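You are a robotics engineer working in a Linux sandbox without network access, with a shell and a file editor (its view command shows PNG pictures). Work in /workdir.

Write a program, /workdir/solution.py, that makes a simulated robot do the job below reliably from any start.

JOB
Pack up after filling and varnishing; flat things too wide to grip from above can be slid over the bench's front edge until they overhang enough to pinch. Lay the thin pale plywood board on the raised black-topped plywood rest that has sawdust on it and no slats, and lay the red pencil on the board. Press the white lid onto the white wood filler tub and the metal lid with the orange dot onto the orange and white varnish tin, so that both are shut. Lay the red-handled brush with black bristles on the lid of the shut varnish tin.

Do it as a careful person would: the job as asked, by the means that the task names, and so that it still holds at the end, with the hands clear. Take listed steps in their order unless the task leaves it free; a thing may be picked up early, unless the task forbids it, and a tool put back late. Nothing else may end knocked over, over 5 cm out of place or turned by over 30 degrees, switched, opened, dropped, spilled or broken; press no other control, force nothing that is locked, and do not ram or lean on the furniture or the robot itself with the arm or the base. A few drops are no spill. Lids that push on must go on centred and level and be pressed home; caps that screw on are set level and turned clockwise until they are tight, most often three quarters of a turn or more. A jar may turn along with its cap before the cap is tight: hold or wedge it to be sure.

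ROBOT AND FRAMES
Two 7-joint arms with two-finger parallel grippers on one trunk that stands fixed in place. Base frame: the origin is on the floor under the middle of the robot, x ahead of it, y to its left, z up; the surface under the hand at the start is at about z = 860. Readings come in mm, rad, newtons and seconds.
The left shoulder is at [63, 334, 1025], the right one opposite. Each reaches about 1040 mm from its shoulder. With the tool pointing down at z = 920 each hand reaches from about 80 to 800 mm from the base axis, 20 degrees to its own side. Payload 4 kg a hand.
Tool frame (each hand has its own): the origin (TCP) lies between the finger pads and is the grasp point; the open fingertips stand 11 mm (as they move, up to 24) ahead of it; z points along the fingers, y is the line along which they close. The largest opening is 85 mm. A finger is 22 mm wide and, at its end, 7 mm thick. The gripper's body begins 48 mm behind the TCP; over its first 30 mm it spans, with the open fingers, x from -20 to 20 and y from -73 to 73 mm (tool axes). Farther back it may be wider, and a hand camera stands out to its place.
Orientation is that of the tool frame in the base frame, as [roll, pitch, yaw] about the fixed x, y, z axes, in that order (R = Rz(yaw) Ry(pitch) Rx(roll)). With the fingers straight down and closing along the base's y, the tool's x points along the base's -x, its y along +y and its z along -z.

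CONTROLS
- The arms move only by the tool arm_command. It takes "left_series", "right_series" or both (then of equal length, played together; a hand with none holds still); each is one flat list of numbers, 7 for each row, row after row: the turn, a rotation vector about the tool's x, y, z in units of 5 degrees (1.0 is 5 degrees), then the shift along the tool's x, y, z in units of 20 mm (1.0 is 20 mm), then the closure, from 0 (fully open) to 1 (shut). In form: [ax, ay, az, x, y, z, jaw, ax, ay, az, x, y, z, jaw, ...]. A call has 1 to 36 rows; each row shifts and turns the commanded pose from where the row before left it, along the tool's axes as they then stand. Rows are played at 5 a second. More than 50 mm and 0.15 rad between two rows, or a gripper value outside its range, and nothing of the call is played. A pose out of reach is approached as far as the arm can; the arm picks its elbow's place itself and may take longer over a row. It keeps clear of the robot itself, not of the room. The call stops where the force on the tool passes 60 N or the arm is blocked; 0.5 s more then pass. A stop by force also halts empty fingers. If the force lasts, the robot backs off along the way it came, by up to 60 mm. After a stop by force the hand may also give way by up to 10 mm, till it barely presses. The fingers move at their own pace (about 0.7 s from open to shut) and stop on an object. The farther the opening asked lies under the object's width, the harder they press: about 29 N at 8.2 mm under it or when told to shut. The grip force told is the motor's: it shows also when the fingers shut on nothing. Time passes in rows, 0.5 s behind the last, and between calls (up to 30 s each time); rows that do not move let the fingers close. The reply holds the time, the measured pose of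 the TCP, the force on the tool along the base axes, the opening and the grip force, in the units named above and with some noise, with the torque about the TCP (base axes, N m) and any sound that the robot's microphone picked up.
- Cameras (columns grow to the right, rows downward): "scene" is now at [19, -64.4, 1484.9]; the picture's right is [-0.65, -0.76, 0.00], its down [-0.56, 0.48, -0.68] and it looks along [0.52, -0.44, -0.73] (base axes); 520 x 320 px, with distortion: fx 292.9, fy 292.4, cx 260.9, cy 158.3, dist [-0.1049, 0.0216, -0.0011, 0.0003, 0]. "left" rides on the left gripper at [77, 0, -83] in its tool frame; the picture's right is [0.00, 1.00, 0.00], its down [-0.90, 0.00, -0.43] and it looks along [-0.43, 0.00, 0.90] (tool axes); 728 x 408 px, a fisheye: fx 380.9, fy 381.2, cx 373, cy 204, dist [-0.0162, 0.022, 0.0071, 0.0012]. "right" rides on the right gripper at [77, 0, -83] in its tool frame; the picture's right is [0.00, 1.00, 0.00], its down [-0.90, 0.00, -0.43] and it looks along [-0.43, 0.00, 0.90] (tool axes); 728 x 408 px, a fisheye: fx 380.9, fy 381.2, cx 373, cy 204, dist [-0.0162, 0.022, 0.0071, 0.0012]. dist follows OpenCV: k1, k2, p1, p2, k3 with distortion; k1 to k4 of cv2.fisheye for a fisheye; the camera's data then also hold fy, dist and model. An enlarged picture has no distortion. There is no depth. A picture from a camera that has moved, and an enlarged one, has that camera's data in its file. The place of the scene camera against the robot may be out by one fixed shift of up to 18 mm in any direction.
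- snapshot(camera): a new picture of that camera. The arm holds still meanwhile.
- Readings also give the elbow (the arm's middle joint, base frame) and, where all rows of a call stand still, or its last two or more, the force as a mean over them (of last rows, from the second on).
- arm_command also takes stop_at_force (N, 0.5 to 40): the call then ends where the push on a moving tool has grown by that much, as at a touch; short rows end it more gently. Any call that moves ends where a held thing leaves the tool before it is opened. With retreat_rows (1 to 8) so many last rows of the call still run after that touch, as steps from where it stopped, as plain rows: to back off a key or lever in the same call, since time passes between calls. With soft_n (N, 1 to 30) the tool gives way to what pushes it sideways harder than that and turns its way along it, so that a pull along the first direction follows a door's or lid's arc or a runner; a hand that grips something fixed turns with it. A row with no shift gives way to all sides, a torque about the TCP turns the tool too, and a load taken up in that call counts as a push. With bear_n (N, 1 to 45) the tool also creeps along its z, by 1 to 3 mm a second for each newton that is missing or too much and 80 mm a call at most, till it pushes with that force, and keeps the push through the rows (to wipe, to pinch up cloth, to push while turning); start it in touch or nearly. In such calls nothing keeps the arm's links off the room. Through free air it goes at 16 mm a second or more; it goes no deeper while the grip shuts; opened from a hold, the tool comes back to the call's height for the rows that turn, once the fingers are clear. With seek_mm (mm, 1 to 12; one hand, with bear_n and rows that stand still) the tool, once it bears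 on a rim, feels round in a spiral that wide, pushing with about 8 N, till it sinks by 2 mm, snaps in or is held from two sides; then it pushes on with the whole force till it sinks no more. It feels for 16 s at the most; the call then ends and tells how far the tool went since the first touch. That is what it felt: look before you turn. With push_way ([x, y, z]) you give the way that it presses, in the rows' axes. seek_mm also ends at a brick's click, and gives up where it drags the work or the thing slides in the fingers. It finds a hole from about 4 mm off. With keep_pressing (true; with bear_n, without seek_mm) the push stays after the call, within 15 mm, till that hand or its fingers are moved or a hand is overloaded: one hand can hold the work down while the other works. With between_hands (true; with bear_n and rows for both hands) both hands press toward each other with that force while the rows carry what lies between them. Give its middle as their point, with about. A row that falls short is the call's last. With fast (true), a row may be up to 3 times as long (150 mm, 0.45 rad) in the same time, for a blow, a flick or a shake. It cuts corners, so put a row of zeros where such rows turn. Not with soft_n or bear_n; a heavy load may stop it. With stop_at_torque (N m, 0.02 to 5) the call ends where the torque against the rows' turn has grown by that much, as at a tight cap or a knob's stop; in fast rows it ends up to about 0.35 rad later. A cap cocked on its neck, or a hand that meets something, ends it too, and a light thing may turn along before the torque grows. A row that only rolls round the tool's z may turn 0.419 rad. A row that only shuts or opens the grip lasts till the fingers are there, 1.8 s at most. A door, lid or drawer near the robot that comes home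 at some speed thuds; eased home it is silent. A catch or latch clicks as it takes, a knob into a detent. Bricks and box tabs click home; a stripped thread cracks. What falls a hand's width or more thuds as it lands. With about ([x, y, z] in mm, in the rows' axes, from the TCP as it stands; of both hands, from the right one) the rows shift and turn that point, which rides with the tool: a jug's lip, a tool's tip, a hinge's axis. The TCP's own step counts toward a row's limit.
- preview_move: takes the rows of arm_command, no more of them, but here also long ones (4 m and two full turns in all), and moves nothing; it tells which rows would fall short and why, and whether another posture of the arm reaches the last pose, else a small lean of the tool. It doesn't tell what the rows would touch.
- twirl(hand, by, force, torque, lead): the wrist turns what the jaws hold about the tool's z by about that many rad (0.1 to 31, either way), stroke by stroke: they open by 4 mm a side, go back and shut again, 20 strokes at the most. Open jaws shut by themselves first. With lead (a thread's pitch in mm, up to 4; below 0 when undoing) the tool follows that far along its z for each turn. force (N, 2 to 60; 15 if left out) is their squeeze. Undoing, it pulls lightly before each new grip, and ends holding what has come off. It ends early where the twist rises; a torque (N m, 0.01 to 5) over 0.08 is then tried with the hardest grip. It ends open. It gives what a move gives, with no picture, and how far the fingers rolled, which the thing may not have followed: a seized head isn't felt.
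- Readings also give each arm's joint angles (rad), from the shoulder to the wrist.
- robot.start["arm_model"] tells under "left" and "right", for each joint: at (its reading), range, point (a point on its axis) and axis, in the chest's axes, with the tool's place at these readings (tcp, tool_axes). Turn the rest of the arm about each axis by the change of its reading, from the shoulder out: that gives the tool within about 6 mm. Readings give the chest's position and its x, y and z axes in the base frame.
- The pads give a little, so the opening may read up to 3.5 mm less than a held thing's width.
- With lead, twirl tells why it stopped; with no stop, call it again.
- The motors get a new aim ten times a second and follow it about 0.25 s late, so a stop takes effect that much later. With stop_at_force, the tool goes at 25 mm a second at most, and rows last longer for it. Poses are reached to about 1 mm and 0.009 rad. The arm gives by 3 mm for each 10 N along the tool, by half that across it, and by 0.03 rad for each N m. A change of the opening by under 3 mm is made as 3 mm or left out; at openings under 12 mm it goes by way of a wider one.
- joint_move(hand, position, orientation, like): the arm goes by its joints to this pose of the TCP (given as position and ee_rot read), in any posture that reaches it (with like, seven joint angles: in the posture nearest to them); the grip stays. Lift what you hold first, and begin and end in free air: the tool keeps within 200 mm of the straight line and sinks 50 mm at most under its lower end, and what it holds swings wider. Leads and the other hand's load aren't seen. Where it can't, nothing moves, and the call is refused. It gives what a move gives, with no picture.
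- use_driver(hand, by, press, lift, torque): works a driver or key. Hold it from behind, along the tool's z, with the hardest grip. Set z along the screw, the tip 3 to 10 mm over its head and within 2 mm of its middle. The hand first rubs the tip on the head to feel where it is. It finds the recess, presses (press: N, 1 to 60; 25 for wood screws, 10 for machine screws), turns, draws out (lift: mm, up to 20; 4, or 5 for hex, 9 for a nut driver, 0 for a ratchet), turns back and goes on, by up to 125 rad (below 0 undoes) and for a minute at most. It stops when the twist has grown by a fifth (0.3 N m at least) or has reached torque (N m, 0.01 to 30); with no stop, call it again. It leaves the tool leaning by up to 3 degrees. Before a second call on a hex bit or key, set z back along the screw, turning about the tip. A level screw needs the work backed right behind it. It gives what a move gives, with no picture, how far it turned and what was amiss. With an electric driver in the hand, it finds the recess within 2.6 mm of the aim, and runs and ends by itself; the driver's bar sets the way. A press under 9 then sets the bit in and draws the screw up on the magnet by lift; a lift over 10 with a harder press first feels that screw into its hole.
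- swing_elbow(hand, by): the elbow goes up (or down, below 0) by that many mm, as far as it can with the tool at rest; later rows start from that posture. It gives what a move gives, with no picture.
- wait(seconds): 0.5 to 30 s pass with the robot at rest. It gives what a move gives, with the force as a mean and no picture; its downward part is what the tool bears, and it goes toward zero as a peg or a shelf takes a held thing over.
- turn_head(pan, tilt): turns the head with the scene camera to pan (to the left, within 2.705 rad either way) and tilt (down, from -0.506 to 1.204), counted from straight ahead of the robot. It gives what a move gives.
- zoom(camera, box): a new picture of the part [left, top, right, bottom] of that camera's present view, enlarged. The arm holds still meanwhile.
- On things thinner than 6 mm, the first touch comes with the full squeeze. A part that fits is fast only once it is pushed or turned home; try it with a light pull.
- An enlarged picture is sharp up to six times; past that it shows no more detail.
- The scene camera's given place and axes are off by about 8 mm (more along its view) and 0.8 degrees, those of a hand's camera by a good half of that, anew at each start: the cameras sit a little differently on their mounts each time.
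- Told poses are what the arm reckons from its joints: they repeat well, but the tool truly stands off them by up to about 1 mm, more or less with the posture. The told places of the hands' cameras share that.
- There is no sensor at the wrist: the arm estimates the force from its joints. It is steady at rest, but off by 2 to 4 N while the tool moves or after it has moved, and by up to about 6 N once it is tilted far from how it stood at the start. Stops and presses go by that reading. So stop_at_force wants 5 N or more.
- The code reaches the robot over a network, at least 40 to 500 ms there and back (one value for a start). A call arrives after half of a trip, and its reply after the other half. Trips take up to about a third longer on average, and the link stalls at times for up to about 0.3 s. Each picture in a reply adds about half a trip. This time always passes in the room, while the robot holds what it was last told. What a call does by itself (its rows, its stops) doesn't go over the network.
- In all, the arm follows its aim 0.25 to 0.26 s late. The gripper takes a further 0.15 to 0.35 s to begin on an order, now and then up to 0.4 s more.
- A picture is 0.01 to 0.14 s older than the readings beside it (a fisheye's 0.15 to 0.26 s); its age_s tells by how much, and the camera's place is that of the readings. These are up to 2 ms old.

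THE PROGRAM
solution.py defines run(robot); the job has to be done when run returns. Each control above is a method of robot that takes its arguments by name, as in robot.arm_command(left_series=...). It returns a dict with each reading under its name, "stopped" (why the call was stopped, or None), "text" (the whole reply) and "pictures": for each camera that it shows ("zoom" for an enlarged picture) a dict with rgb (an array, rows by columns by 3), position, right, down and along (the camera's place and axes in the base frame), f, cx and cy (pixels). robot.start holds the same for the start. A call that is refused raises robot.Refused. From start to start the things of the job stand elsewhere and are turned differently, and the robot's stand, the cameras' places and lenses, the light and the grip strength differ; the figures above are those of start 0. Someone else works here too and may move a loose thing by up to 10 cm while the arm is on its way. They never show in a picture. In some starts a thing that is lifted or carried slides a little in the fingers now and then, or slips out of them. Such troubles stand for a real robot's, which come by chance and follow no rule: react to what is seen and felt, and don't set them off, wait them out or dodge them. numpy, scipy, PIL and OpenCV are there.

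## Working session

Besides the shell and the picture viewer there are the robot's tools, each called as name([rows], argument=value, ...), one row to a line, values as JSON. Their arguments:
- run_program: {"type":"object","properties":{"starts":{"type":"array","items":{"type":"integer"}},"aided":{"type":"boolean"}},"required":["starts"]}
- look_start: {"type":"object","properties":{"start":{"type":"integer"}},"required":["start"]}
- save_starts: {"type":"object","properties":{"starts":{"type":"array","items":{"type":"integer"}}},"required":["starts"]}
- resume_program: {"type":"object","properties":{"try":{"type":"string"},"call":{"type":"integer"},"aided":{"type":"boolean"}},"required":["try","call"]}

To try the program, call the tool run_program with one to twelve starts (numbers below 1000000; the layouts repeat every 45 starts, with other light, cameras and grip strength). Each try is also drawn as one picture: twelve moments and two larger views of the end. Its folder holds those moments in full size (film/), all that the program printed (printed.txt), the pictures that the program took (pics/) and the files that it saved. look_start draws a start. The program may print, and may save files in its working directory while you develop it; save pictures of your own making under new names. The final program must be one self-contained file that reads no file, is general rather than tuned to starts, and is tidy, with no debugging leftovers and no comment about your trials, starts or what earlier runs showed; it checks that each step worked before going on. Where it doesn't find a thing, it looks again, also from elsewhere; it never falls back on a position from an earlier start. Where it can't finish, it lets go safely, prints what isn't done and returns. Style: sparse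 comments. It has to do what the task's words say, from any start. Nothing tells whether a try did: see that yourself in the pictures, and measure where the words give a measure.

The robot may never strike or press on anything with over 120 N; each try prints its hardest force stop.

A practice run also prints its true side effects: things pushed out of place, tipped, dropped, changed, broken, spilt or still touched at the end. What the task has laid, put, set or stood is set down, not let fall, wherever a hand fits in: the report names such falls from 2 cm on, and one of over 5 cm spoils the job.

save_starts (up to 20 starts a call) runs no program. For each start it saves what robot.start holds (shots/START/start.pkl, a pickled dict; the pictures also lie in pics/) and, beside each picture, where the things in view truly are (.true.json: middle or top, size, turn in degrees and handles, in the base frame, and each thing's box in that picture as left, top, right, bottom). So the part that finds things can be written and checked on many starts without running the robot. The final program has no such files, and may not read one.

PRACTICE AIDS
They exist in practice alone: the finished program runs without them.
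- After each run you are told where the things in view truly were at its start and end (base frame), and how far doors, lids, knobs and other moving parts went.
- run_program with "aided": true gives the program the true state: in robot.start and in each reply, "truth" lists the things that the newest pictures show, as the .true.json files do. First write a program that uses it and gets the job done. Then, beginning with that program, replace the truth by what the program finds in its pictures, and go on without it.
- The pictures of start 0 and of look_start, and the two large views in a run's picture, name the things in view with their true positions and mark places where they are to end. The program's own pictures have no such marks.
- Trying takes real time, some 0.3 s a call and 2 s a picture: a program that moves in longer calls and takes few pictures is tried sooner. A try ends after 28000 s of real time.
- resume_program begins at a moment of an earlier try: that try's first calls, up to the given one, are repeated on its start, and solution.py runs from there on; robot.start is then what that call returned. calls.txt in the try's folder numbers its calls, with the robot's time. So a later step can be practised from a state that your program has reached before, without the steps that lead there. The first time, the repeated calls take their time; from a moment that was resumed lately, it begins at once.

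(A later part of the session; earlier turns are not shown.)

```bash
cd /workdir && ls && ls src dev && wc -l src/*.py dev/*.py && cat src/a_kin.py src/b_world.py
```

```text
dev
pics
runs
shots
solution.py
src
start0
dev:
__pycache__
build_truth.sh
cal.pkl
cal.py
common.py
e2.py
e3.py
e4.py
e5.py
e6.py
e_truth.py
ev.pkl
ev.py
fake.py
fitdrift.py
kin0.py
last.sh
layouts.py
lib.py
map.py
mont.py
prof.py
show.sh
t1.py
t2.py
t3.py
view.py
x.py
z_log.py
z_run.py

src:
__pycache__
a_kin.py
b_world.py
c_rig.py
d_see.py
f_job.py
   139 src/a_kin.py
   164 src/b_world.py
   273 src/c_rig.py
   226 src/d_see.py
   517 src/f_job.py
    13 dev/cal.py
    51 dev/common.py
    33 dev/e2.py
    24 dev/e3.py
    30 dev/e4.py
    34 dev/e5.py
    43 dev/e6.py
    87 dev/e_truth.py
    38 dev/ev.py
    52 dev/fake.py
    34 dev/fitdrift.py
    28 dev/kin0.py
    22 dev/layouts.py
    16 dev/lib.py
    20 dev/map.py
    15 dev/mont.py
    28 dev/prof.py
    13 dev/t1.py
    18 dev/t2.py
    36 dev/t3.py
    15 dev/view.py
    27 dev/x.py
    66 dev/z_log.py
    19 dev/z_run.py
  2081 total
import copy
import functools
import heapq
import itertools
import warnings

import cv2
import numpy as np
from scipy import ndimage
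from scipy.optimize import least_squares
from scipy.spatial.transform import Rotation

HANDS = ('left', 'right')
BENCH_Z = 860.
EX, EY, EZ = IDENTITY = np.eye(3)
DOWN = np.diag([-1., 1., -1.])


def unit(v):
    v = np.asarray(v, float)
    return v / (norm(v)[..., None] + 1e-12)


def norm(v):
    return np.sqrt(np.einsum('...i,...i', v, v))


def wrap(a):
    return (a + np.pi) % (2 * np.pi) - np.pi


def heading(a):
    return np.stack([np.cos(a), np.sin(a)], -1)


def bearing(v):
    return np.arctan2(v[..., 1], v[..., 0])


def perp(v):
    return np.stack([-v[..., 1], v[..., 0]], -1)


def at(xy, z):
    xy = np.asarray(xy, float)[..., :2]
    return np.concatenate([xy, np.broadcast_to(z, xy.shape[:-1])[..., None]], -1)


def spin(axis, angle):
    x, y, z = axis
    k = np.array([[0., -z, y], [z, 0., -x], [-y, x, 0.]])
    a = np.asarray(angle, float)[..., None, None]
    return IDENTITY + np.sin(a) * k + (1 - np.cos(a)) * (k @ k)


def turn_of(rot):
    """The rotation vector of a turn by less than half a circle."""
    sine = (rot[..., [2, 0, 1], [1, 2, 0]] - rot[..., [1, 2, 0], [2, 0, 1]]) / 2
    return unit(sine) * np.arctan2(norm(sine), (np.einsum('...ii', rot) - 1) / 2)[..., None]


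def downward(yaw, lean=0.):
    """Fingers down; the camera side faces away from yaw, and lean tips the fingers toward yaw."""
    return spin(EZ, yaw) @ spin(EY, -lean) @ DOWN


def level(yaw, side):
    """Fingers pointing along yaw and closing vertically; side +1 has the camera on their left."""
    return spin(EZ, yaw) @ np.array([[0., 0., 1.], [side, 0., 0.], [0., side, 0.]])


class Chain:
    """Kinematics of one arm."""

    def __init__(self, start, hand):
        model = start['arm_model'][hand]
        axes, origin = np.array(start['chest axes'], float), np.array(start['chest position'], float)
        self.at = np.array(model['at'])
        self.low, self.high = np.array(model['range']).T
        self.point = np.array(model['point']) @ axes + origin
        self.axis = unit(np.array(model['axis']) @ axes)
        self.tcp = np.array(model['tcp']) @ axes + origin
        self.tool = (np.array(model['tool_axes']) @ axes).T
        points, axis, tcp, tool = (x[0] for x in self.forward(np.zeros(7)))
        self.sign = np.sign(axis.sum(1))
        self.shoulder = at(points[0], points[1, 2])
        self.upper, self.fore, self.hand = np.diff([points[1, 2], points[3, 2], points[5, 2], tcp[2]])
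        self.tool_zero = tool

    def forward(self, q):
        q = np.atleast_2d(q) - self.at
        rot, shift = IDENTITY, 0.
        points, axes = np.empty((2, len(q), 7, 3))
        for j in range(7):
            points[:, j] = rot @ self.point[j] + shift
            axes[:, j] = rot @ self.axis[j]
            rot = rot @ spin(self.axis[j], q[:, j])
            shift = points[:, j] - rot @ self.point[j]
        return points, axes, rot @ self.tcp + shift, rot @ self.tool

    def margin(self, q):
        return np.minimum(q - self.low, self.high - q).min(-1)

    def approach(self, q, p, rot):
        """One least-motion step toward a pose, and the error before it."""
        points, axes, tcp, tool = self.forward(q)
        jac = np.concatenate([np.cross(axes, tcp[:, None] - points) / 300, axes], 2).transpose(0, 2, 1)
        turn = turn_of(rot @ tool.transpose(0, 2, 1))
        inverse = jac.transpose(0, 2, 1) @ np.linalg.inv(jac @ jac.transpose(0, 2, 1) + 1e-4 * np.eye(6))
        error = np.hstack([(p - tcp) / 300, turn])
        return q + (inverse @ error[..., None])[..., 0], norm(error)

    def postures(self, p, rot, count=24):
        """Joint angles for a pose, all round the elbow's circle."""
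        wrist = p - self.hand * rot[:, 2]
        reach, line = norm(wrist - self.shoulder), unit(wrist - self.shoulder)
        cosine = (reach ** 2 - self.upper ** 2 - self.fore ** 2) / (2 * self.upper * self.fore)
        if abs(cosine) > 0.999:
            return np.empty((0, 7))
        bend = np.arccos(cosine)
        opening = np.arctan2(self.fore * np.sin(bend), self.upper + self.fore * cosine)
        up = unit(EZ - line * line[2])
        upper = spin(line, np.arange(count) * 2 * np.pi / count) @ (np.cos(opening) * line + np.sin(opening) * up)
        hinge = unit(np.cross(upper, line))
        frame = np.stack([np.cross(hinge, upper), hinge, upper], -1)
        rest = (frame @ spin(EY, bend)).transpose(0, 2, 1) @ rot @ self.tool_zero.T

        def zyz(m, s):
            return np.stack([np.arctan2(s * m[:, 1, 2], s * m[:, 0, 2]), s * np.arccos(np.clip(m[:, 2, 2], -1, 1)),
                             np.arctan2(s * m[:, 2, 1], -s * m[:, 2, 0])], 1)

        q = np.vstack([np.hstack([zyz(frame, a), np.full((count, 1), bend), zyz(rest, b)])
                       for a in (1, -1) for b in (1, -1)]) * self.sign
        q = q[self.margin(q) > -0.05]
        if len(q) == 0:
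            return q
        for _ in range(4):
            q, error = self.approach(q, p, rot)
        return q[(self.margin(q) > 0) & (error < 0.01)]


class Trouble(Exception):
    """A step did not go as it should."""


class Slipped(Trouble):
    """The held thing left the fingers."""


class Moved(Trouble):
    def __init__(self, kind):
        super().__init__(f'the {kind} is no longer where it was seen')


class OutOfReach(Trouble):
    """Neither arm can make the move."""


# Half length and half width of the straight part, rounding radius and height, in mm.
SHAPES = {
    'board': (135., 70., 0., 9.),
    'pencil': (82., 0., 4., 8.),
    'brush': (70., 0., 18., 13.),
    'tub': (0., 0., 40., 113.),
    'tin': (0., 0., 53., 117.),
    'white lid': (0., 0., 44., 9.5),
    'metal lid': (0., 0., 52.5, 3.5),
}
LID_OF = {'tub': 'white lid', 'tin': 'metal lid'}
REST_Z = BENCH_Z + 110
SQUARE = np.array([(a / 6, b / 3) for a in range(-6, 7) for b in range(-3, 4) if abs(a) == 6 or abs(b) == 3])


def beyond(a, b):
    """The distance from a corner's inside, given the distances beyond its two sides."""
    return np.sqrt(np.maximum(a, 0) ** 2 + np.maximum(b, 0) ** 2) + np.minimum(np.maximum(a, b), 0)


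class Thing:
    """An upright thing of the job, standing on a surface at the height base."""

    def __init__(self, kind, xy, yaw=0., base=BENCH_Z):
        self.kind, self.xy, self.yaw, self.base = kind, np.array(xy[:2], float), float(yaw), float(base)
        self.long, self.wide, self.radius, self.height = SHAPES[kind]
        self.top = self.base + self.height
        self.middle = at(self.xy, self.base + self.height / 2)
        self.axis, self.across = self.axes = heading(self.yaw + np.array([0, np.pi / 2]))

    def moved(self, xy=None, yaw=None, base=None):
        return Thing(self.kind, self.xy if xy is None else xy, self.yaw if yaw is None else yaw,
                     self.base if base is None else base)

    def flat_distance(self, xy):
        d = xy - self.xy
        if self.long == 0:
            return norm(d) - self.radius
        return beyond(np.abs(d @ self.axis) - self.long, np.abs(d @ self.across) - self.wide) - self.radius

    def outline(self):
        if self.long == 0:
            return self.xy + self.radius * heading(np.arange(24) * np.pi / 12)
        a, b = self.long + self.radius, self.wide + self.radius
        return self.xy + SQUARE * [a, b] @ self.axes


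class Block:
    """A convex upright prism."""

    def __init__(self, corners, top, base=0.):
        self.corners = cv2.convexHull(np.float32(corners))[:, 0].astype(float)
        self.top, self.base = top, base
        self.xy = np.array(cv2.minAreaRect(np.float32(corners))[0])
        self.normals = -perp(unit(np.roll(self.corners, -1, 0) - self.corners))
        self.offsets = (self.normals * self.corners).sum(1)

    def flat_distance(self, xy):
        return (self.normals @ xy.reshape(-1, 2).T - self.offsets[:, None]).max(0).reshape(xy.shape[:-1])

    def outline(self):
        return np.linspace(self.corners, np.roll(self.corners, 1, 0), 4, endpoint=False).reshape(-1, 2)


def distance(points, solids):
    """How far each point is from the nearest solid, up to 120 mm."""
    nearest, xy, z = np.full(points.shape[:-1], 120.), points[..., :2].copy(), points[..., 2]
    for solid in solids:
        flat = solid.flat_distance(xy)
        if flat.min() < 120:
            nearest = np.minimum(nearest, beyond(flat, np.maximum(z - solid.top, solid.base - z)))
    return nearest


class Edge:
    """The bench's front edge; u runs along it to the right and v into the bench."""

    def __init__(self, yaw, offset):
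        self.yaw, self.offset = yaw, offset
        self.inward = heading(yaw)
        self.right = -perp(self.inward)

    def u(self, xy):
        return xy[..., :2] @ self.right

    def v(self, xy):
        return xy[..., :2] @ self.inward - self.offset

    def xy(self, u, v):
        return np.multiply.outer(u, self.right) + np.multiply.outer(np.add(v, self.offset), self.inward)

    def block(self, u0, u1, v0, v1, top):
        return Block(self.xy([u0, u1, u1, u0], [v0, v0, v1, v1]), top)


def tip_length(opening):
    return np.interp(opening, [0, 20, 40, 60, 85], [24.3, 24.5, 22.9, 19.2, 11.3])


def hand_balls(opening):
    """The gripper and its cameras as balls (x, y, z, radius) in the tool frame."""
    tip, half, share = tip_length(opening), opening / 2, opening / 85
    knuckle, root = np.array([26 + half, tip - 51]), np.array([55 + 7 * share, -63 - 24 * share])
    quarter = [(7.5, half + 3.5, tip - 3.5, 3.8), (4.5, half + 7, tip - 16, 7.5), (4.5, half + 7, tip - 31, 7.5),
               (11, half + 8, tip - 46, 8.5), (6, *knuckle, 9), (6, *(knuckle + root) / 2, 9), (6, *root, 9),
               (11, 12 + half / 2, -56, 9), (16, 16, -118, 15)]
    balls = [(x * a, y * b, z, r) for x, y, z, r in quarter for a in (1, -1) for b in (1, -1)]
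    for s in (1, -1):
        balls += [(0, 20 * s, -88, 19), (-47, 9 * s, -93, 14), (-47, 9 * s, -108, 14), (66, 30 * s, -153, 18)]
    return np.array(balls + [(80, 0, -98, 21), (66, 0, -153, 18), (0, 0, -150, 38), (0, 0, -195, 38)])


def between(a, b, step, turn):
    """Poses from just after a up to b."""
    swing = Rotation.from_matrix(a[1].T @ b[1]).as_rotvec()
    count = max(1, int(np.ceil(max(norm(b[0] - a[0]) / step, norm(swing) / turn))))
    shares = np.arange(1, count + 1) / count
    turns = a[1] @ spin(unit(swing), norm(swing) * shares)
    return [(a[0] + (b[0] - a[0]) * s, rot) for s, rot in zip(shares, turns)]


def dense(poses, step=25., turn=0.12):
    return poses[:1] + [pose for a, b in zip(poses, poses[1:]) for pose in between(a, b, step, turn)]


def shifted(pose, by):
    return pose[0] + by, pose[1]


def sweep_gap(poses, balls, solids):
    """The least clearance of balls that ride with the tool along these poses."""
    p, rot = (np.array(x) for x in zip(*dense(poses, 10., 0.06)))
    points = p[:, None] + balls[:, :3] @ rot.transpose(0, 2, 1)
    return (distance(points, solids) - balls[:, 3]).min()


def load_balls(thing, pose):
    points = (at(np.vstack([thing.outline(), thing.xy]), thing.middle[2]) - pose[0]) @ pose[1]
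    return np.hstack([points, np.full((len(points), 1), thing.height / 2)])


def carried(pose, thing, goal):
    """Where the tool is once the thing it holds at this pose has been brought to the goal."""
    turn = spin(EZ, goal.yaw - thing.yaw)
    return goal.middle + turn @ (pose[0] - thing.middle), turn @ pose[1]
```

```bash
cd /workdir && cat src/c_rig.py
```

```text
class Option:
    """One way to make a move: a cost, a hand, the poses that it passes and its first opening.

    An option that is not complete yet has a function, more, that gives its continuations.
    """

    def __init__(self, cost, hand, poses, opening, more=None, **details):
        self.cost, self.hand, self.poses, self.opening, self.more = cost, hand, poses, opening, more
        self.rated, self.strain = 0, 0.
        self.__dict__.update(details)

    def extended(self, cost, poses, more=None, **details):
        longer = copy.copy(self)
        longer.__dict__.update(details, cost=self.cost + cost, poses=self.poses + poses, more=more)
        return longer


def tightness(gap, least, easy):
    """A cost that is 0 from easy up, 1 at least and endless below it."""
    return np.where(gap < least, np.inf, np.clip((easy - gap) / (easy - least), 0, 1) ** 2)


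class Rig:
    """Moves the arms, with a model of them to choose postures and clear ways."""

    MAST, HEAD, PLATE_Z, CEILING = np.array([-50., 0.]), np.array([-20., 0., 1520.]), 740., 1850.

    def __init__(self, robot):
        self.robot, self.reading = robot, robot.start
        self.chain = {hand: Chain(robot.start, hand) for hand in HANDS}
        self.aim = {hand: self.pose(hand) for hand in HANDS}
        self.opening = dict.fromkeys(HANDS, 85.)
        self.parking = {hand: self.joints(hand) for hand in HANDS}
        self.random = np.random.default_rng(0)
        self.heard = ''

    def pose(self, hand):
        return (np.array(self.reading[hand + '_position'], float),
                Rotation.from_euler('xyz', self.reading[hand + '_ee_rot']).as_matrix())

    def joints(self, hand):
        return np.array(self.reading[hand + '_joint angles'], float)

    def width(self, hand):
        return self.reading[hand + '_gripper_width']

    def force(self, hand):
        return np.array(self.reading[hand + '_contact_force'], float)

    def note(self, reply):
        self.reading = reply
        self.heard += str(reply.get('heard', ''))

    def rows(self, hand, poses, step, turn):
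        path = dense([self.aim[hand]] + poses, step, turn)
        closure = 1 - self.opening[hand] / 85
        return [[*np.degrees(Rotation.from_matrix(a[1].T @ b[1]).as_rotvec()) / 5, *(b[0] - a[0]) @ a[1] / 20, closure]
                for a, b in zip(path, path[1:])]

    def play(self, hand, poses, step=35., turn=0.11, still=0, **options):
        """Sends the rows for these poses and tells why they were stopped, if they were."""
        rows = self.rows(hand, poses, step, turn) + [[0.] * 6 + [1 - self.opening[hand] / 85]] * still
        for first in range(0, len(rows), 36):
            series = [float(x) for row in rows[first:first + 36] for x in row]
            self.note(self.robot.arm_command(**{hand + '_series': series}, **options))
            stopped = self.reading['stopped'] or ('out of reach' if 'out of reach' in self.reading['text'] else None)
            if stopped:
                self.aim[hand] = self.pose(hand)
                return stopped
        if 'bear_n' in options:
            self.aim[hand] = shifted(self.pose(hand), -0.3 * options['bear_n'] * EZ)
        elif poses:
            self.aim[hand] = poses[-1]
        return None

    def move(self, hand, poses, step=35., turn=0.11, exact=False, **options):
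        """A move through free air."""
        stopped = self.play(hand, poses, step, turn, **options)
        if stopped and 'left the tool' in stopped:
            if self.opening[hand] == 0:
                raise Slipped('it slipped out of the fingers')
            stopped = self.play(hand, poses[-1:], step, turn, **options)
        if stopped:
            raise Trouble(stopped)
        (p, rot), (aim, aim_rot) = self.pose(hand), self.aim[hand]
        miss, swing = p - aim, Rotation.from_matrix(aim_rot.T @ rot).as_rotvec()
        self.aim[hand] = (aim + miss * (1 if norm(miss) > 1.6 else 0.4),
                          aim_rot @ spin(unit(swing), norm(swing) * (1 if norm(swing) > 0.015 else 0.4)))
        if norm(miss) > 12:
            raise Trouble('the hand did not arrive')
        if exact and norm(miss) > 1.6:
            self.move(hand, poses[-1:])

    def touch(self, hand, by, force=5.):
        """Creeps until the tool meets something and tells whether it did."""
        stopped = self.play(hand, [shifted(self.aim[hand], by)], max(1., norm(by) / 35), stop_at_force=force)
        if stopped and 'left the tool' in stopped and self.opening[hand] == 0:
            raise Slipped('it slipped out of the fingers')
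        return bool(stopped) and 'force' in stopped

    def grip(self, hand, opening):
        if opening != self.opening[hand]:
            self.opening[hand] = opening
            self.play(hand, [], still=3)
        return self.width(hand)

    def reaches(self, hand, poses):
        series = [float(x) for row in self.rows(hand, poses, 400., 0.3)[:36] for x in row]
        return not series or 'every row is in reach' in self.robot.preview_move(**{hand + '_series': series})['text']

    def arm_balls(self, hand, q):
        points, _, tcp, tool = self.chain[hand].forward(q)
        spans = ((points[:, 1], points[:, 3], np.linspace(0.25, 1, 6), 52), (points[:, 3], points[:, 5], np.linspace(0.2, 1, 5), 47),
                 (points[:, 5], tcp, np.array([0.2, 0.4]), 41))
        centres = np.concatenate([a[:, None] + (b - a)[:, None] * t[:, None] for a, b, t, _ in spans], 1)
        return centres, np.concatenate([np.full(len(t), r) for _, _, t, r in spans]), tcp, tool

    def shape(self, hand):
        """Balls that cover an arm and its hand as they stand."""
        centres, radii, _, _ = self.arm_balls(hand, self.joints(hand))
        (p, rot), balls, post = self.pose(hand), hand_balls(self.width(hand)), self.chain[hand].shoulder - np.outer([0, 70, 140, 210], EZ)
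        return np.vstack([post, centres[0], p + balls[:, :3] @ rot.T]), np.concatenate([[65] * 4, radii + 12, balls[:, 3] * 1.15 + 3.5])

    def clearance(self, hand, q, solids, other_q, opening=None):
        """For each posture, the gap between the arm (with the hand, given its opening) and all else."""
        other = HANDS[hand == 'left']
        points, radii, tcp, tool = self.arm_balls(hand, q)
        upper_arm = points[:, :6]
        if opening is not None:
            balls = hand_balls(opening)
            points = np.concatenate([points, tcp[:, None] + balls[:, :3] @ tool.transpose(0, 2, 1)], 1)
            radii = np.concatenate([radii, balls[:, 3]])
        gap = np.minimum.reduce([distance(points, solids), norm(points[..., :2] - self.MAST) - 28,
                                 norm(points - self.HEAD) - 115, points[..., 2] - self.PLATE_Z, self.CEILING - points[..., 2]])
        for name in HANDS:
            shoulder = self.chain[name].shoulder
            post = np.hypot(norm(points[..., :2] - shoulder[:2]), np.maximum(points[..., 2] - shoulder[2], 0)) - 58
            first = 6 if name == hand else 0
            gap[:, first:] = np.minimum(gap, post - 15 * (name != hand))[:, first:]
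        gap[:, 11:] = np.minimum(gap[:, 11:], norm(points[:, 11:, None] - upper_arm[:, None, ::2]).min(2) - 58)
        others, sizes, other_tcp, other_tool = self.arm_balls(other, other_q)
        others = np.vstack([others[0], other_tcp - 70 * other_tool[:, :, 2]])
        apart = np.sqrt(np.maximum((points ** 2).sum(2)[..., None] - 2 * points @ others.T + (others ** 2).sum(1), 0))
        return (np.minimum(gap, (apart - np.append(sizes, 105) - 15).min(2)) - radii).min(1)

    def in_range(self, hand, pose, spare=0.):
        chain = self.chain[hand]
        wrist = pose[0] - chain.hand * pose[1][:, 2]
        return 238 + spare < norm(wrist - chain.shoulder) < chain.upper + chain.fore - 4 - spare / 2 and norm(wrist[:2] - self.MAST) > 86 + spare

    def rate(self, option, solids):
        """Follows an option's poses from every starting posture, and adds what the best costs in joint range and room."""
        hand, chain, poses = option.hand, self.chain[option.hand], option.poses[max(option.rated - 1, 0):]
        if not all(self.in_range(hand, pose) for pose in poses):
            return False
        if option.rated:
            first, q, strain = option.tracks
        else:
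            first = q = chain.postures(*poses[0])
            strain = np.zeros(len(q))
        for p, rot in dense(poses):
            if len(q) == 0:
                break
            before = q
            for _ in range(2):
                q = chain.approach(q, p, rot)[0]
            gap = self.clearance(hand, q, solids, self.parking[HANDS[hand == 'left']])
            strain = np.maximum(strain, tightness(chain.margin(q), 0.04, 0.3) + tightness(gap, 12, 40)
                                + tightness(-np.abs(q - before).max(1), -0.7, -0.3))
            first, q, strain = (x[np.isfinite(strain)] for x in (first, q, strain))
        if len(q):
            total = strain + 0.1 * np.abs(first - self.joints(hand)).max(1)
            option.tracks, option.rated, option.posture = (first, q, strain), len(option.poses), first[total.argmin()]
            option.cost, option.strain = option.cost - option.strain + total.min(), total.min()
        return len(q) > 0

    def choose(self, options, solids):
        """The complete options that an arm can follow, cheapest first, each with its starting posture."""
        queue, order = [], itertools.count()
        while True:
            for option in options:
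                if np.isfinite(option.cost):
                    heapq.heappush(queue, (option.cost, next(order), option))
            if not queue:
                return
            option, options = heapq.heappop(queue)[2], []
            if option.rated < len(option.poses):
                options = [option] * self.rate(option, solids)
            elif option.more:
                options = option.more(option)
            else:
                yield option

    def best(self, options, solids):
        return next(self.choose(options, solids), None)

    def route(self, hand, goal, solids, room, direct):
        """Postures that lead to the goal with straight, clear moves of the joints (two random trees that meet)."""
        chain, start = self.chain[hand], self.joints(hand)
        other_q, opening = self.joints(HANDS[hand == 'left']), self.width(hand)
        ends = self.clearance(hand, np.array([start, goal]), solids, other_q, opening)

        def advance(a, b):
            q = np.linspace(a, b, int(np.abs(b - a).max() / 0.05) + 2)
            wanted = np.minimum(ends[0] - 4 + room * np.abs(q - start).max(1), ends[1] - 4 + room * np.abs(q - goal).max(1))
            clear = self.clearance(hand, q, solids, other_q, opening) >= np.minimum(wanted, room)
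            return b if clear.all() else q[max(clear.argmin() - 2, 0)]

        def grow(tree, toward):
            way = min(tree, key=lambda way: norm(way[-1] - toward))
            q = advance(way[-1], toward)
            if norm(q - way[-1]) > 0.05:
                tree.append(way + [q])
            return way + [q]

        if direct and advance(start, goal) is goal:
            return [goal]
        trees, low = ([[start]], [[goal]]), chain.low + [0.15, 0.15, 0.15, 0.55, 0.15, 0.15, 0.15]
        for k in range(1200):
            via = start + (goal - start) * self.random.random() + self.random.normal(0, min(0.2 + k / 100, 1.2), 7)
            one = grow(trees[k % 2], np.clip(via, low, chain.high - 0.15))
            two = grow(trees[1 - k % 2], one[-1])
            if two[-1] is one[-1]:
                way, short = (one + two[-2::-1])[::1 - 2 * (k % 2)], []
                while len(way) > 1:
                    way = way[next((i for i in range(len(way) - 1, 1, -1) if (direct or short) and advance(way[0], way[i]) is way[i]), 1):]
                    short.append(way[0])
                return short
        return []

    def hop(self, hand, q):
        """One move by the joints; tells whether the arm took the posture that was asked."""
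        _, _, tcp, tool = self.chain[hand].forward(q)
        with warnings.catch_warnings():
            warnings.simplefilter('ignore')
            angles = Rotation.from_matrix(tool[0]).as_euler('xyz')
        try:
            self.note(self.robot.joint_move(hand=hand, position=tcp[0].tolist(), orientation=angles.tolist(), like=q.tolist()))
        except self.robot.Refused:
            return False
        self.aim[hand] = self.pose(hand)
        if self.reading['stopped']:
            raise Trouble(self.reading['stopped'])
        return np.abs(self.joints(hand) - q).max() < 0.35

    def travel(self, hand, goal, solids):
        """Takes the empty hand to a posture, in hops short enough to keep to the checked way."""
        for stride, room in ((1., 35.), (0.6, 22.), (0.5, 35.), (0.4, 18.)):
            way = [self.joints(hand)] + self.route(hand, goal, solids, room, direct=stride > 0.5)
            longest = stride * np.array([0.8, 0.6, 0.8, 0.8, 1., 1., 3.])
            hops = [q for a, b in zip(way, way[1:]) for q in np.linspace(a, b, int((np.abs(b - a) / longest).max()) + 2)[1:]]
            if hops and all(self.hop(hand, q) for q in hops):
                return
        raise OutOfReach(f'no clear way for the {hand} arm')

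    def park(self, hand, solids):
        if np.abs(self.joints(hand) - self.parking[hand])[:6].max() > 0.3:
            self.travel(hand, np.append(self.parking[hand][:6], np.clip(self.joints(hand)[6], -2.6, 2.6)), solids)

    def begin(self, options, solids):
        """Brings a hand to the first pose of the best option that the arm confirms it can follow."""
        for option in itertools.islice(self.choose(options, solids), 6):
            self.park(HANDS[option.hand == 'left'], solids)
            try:
                self.travel(option.hand, option.posture, solids)
            except OutOfReach:
                continue
            if self.reaches(option.hand, option.poses):
                self.grip(option.hand, option.opening)
                return option
        raise OutOfReach('no arm reaches there')
```

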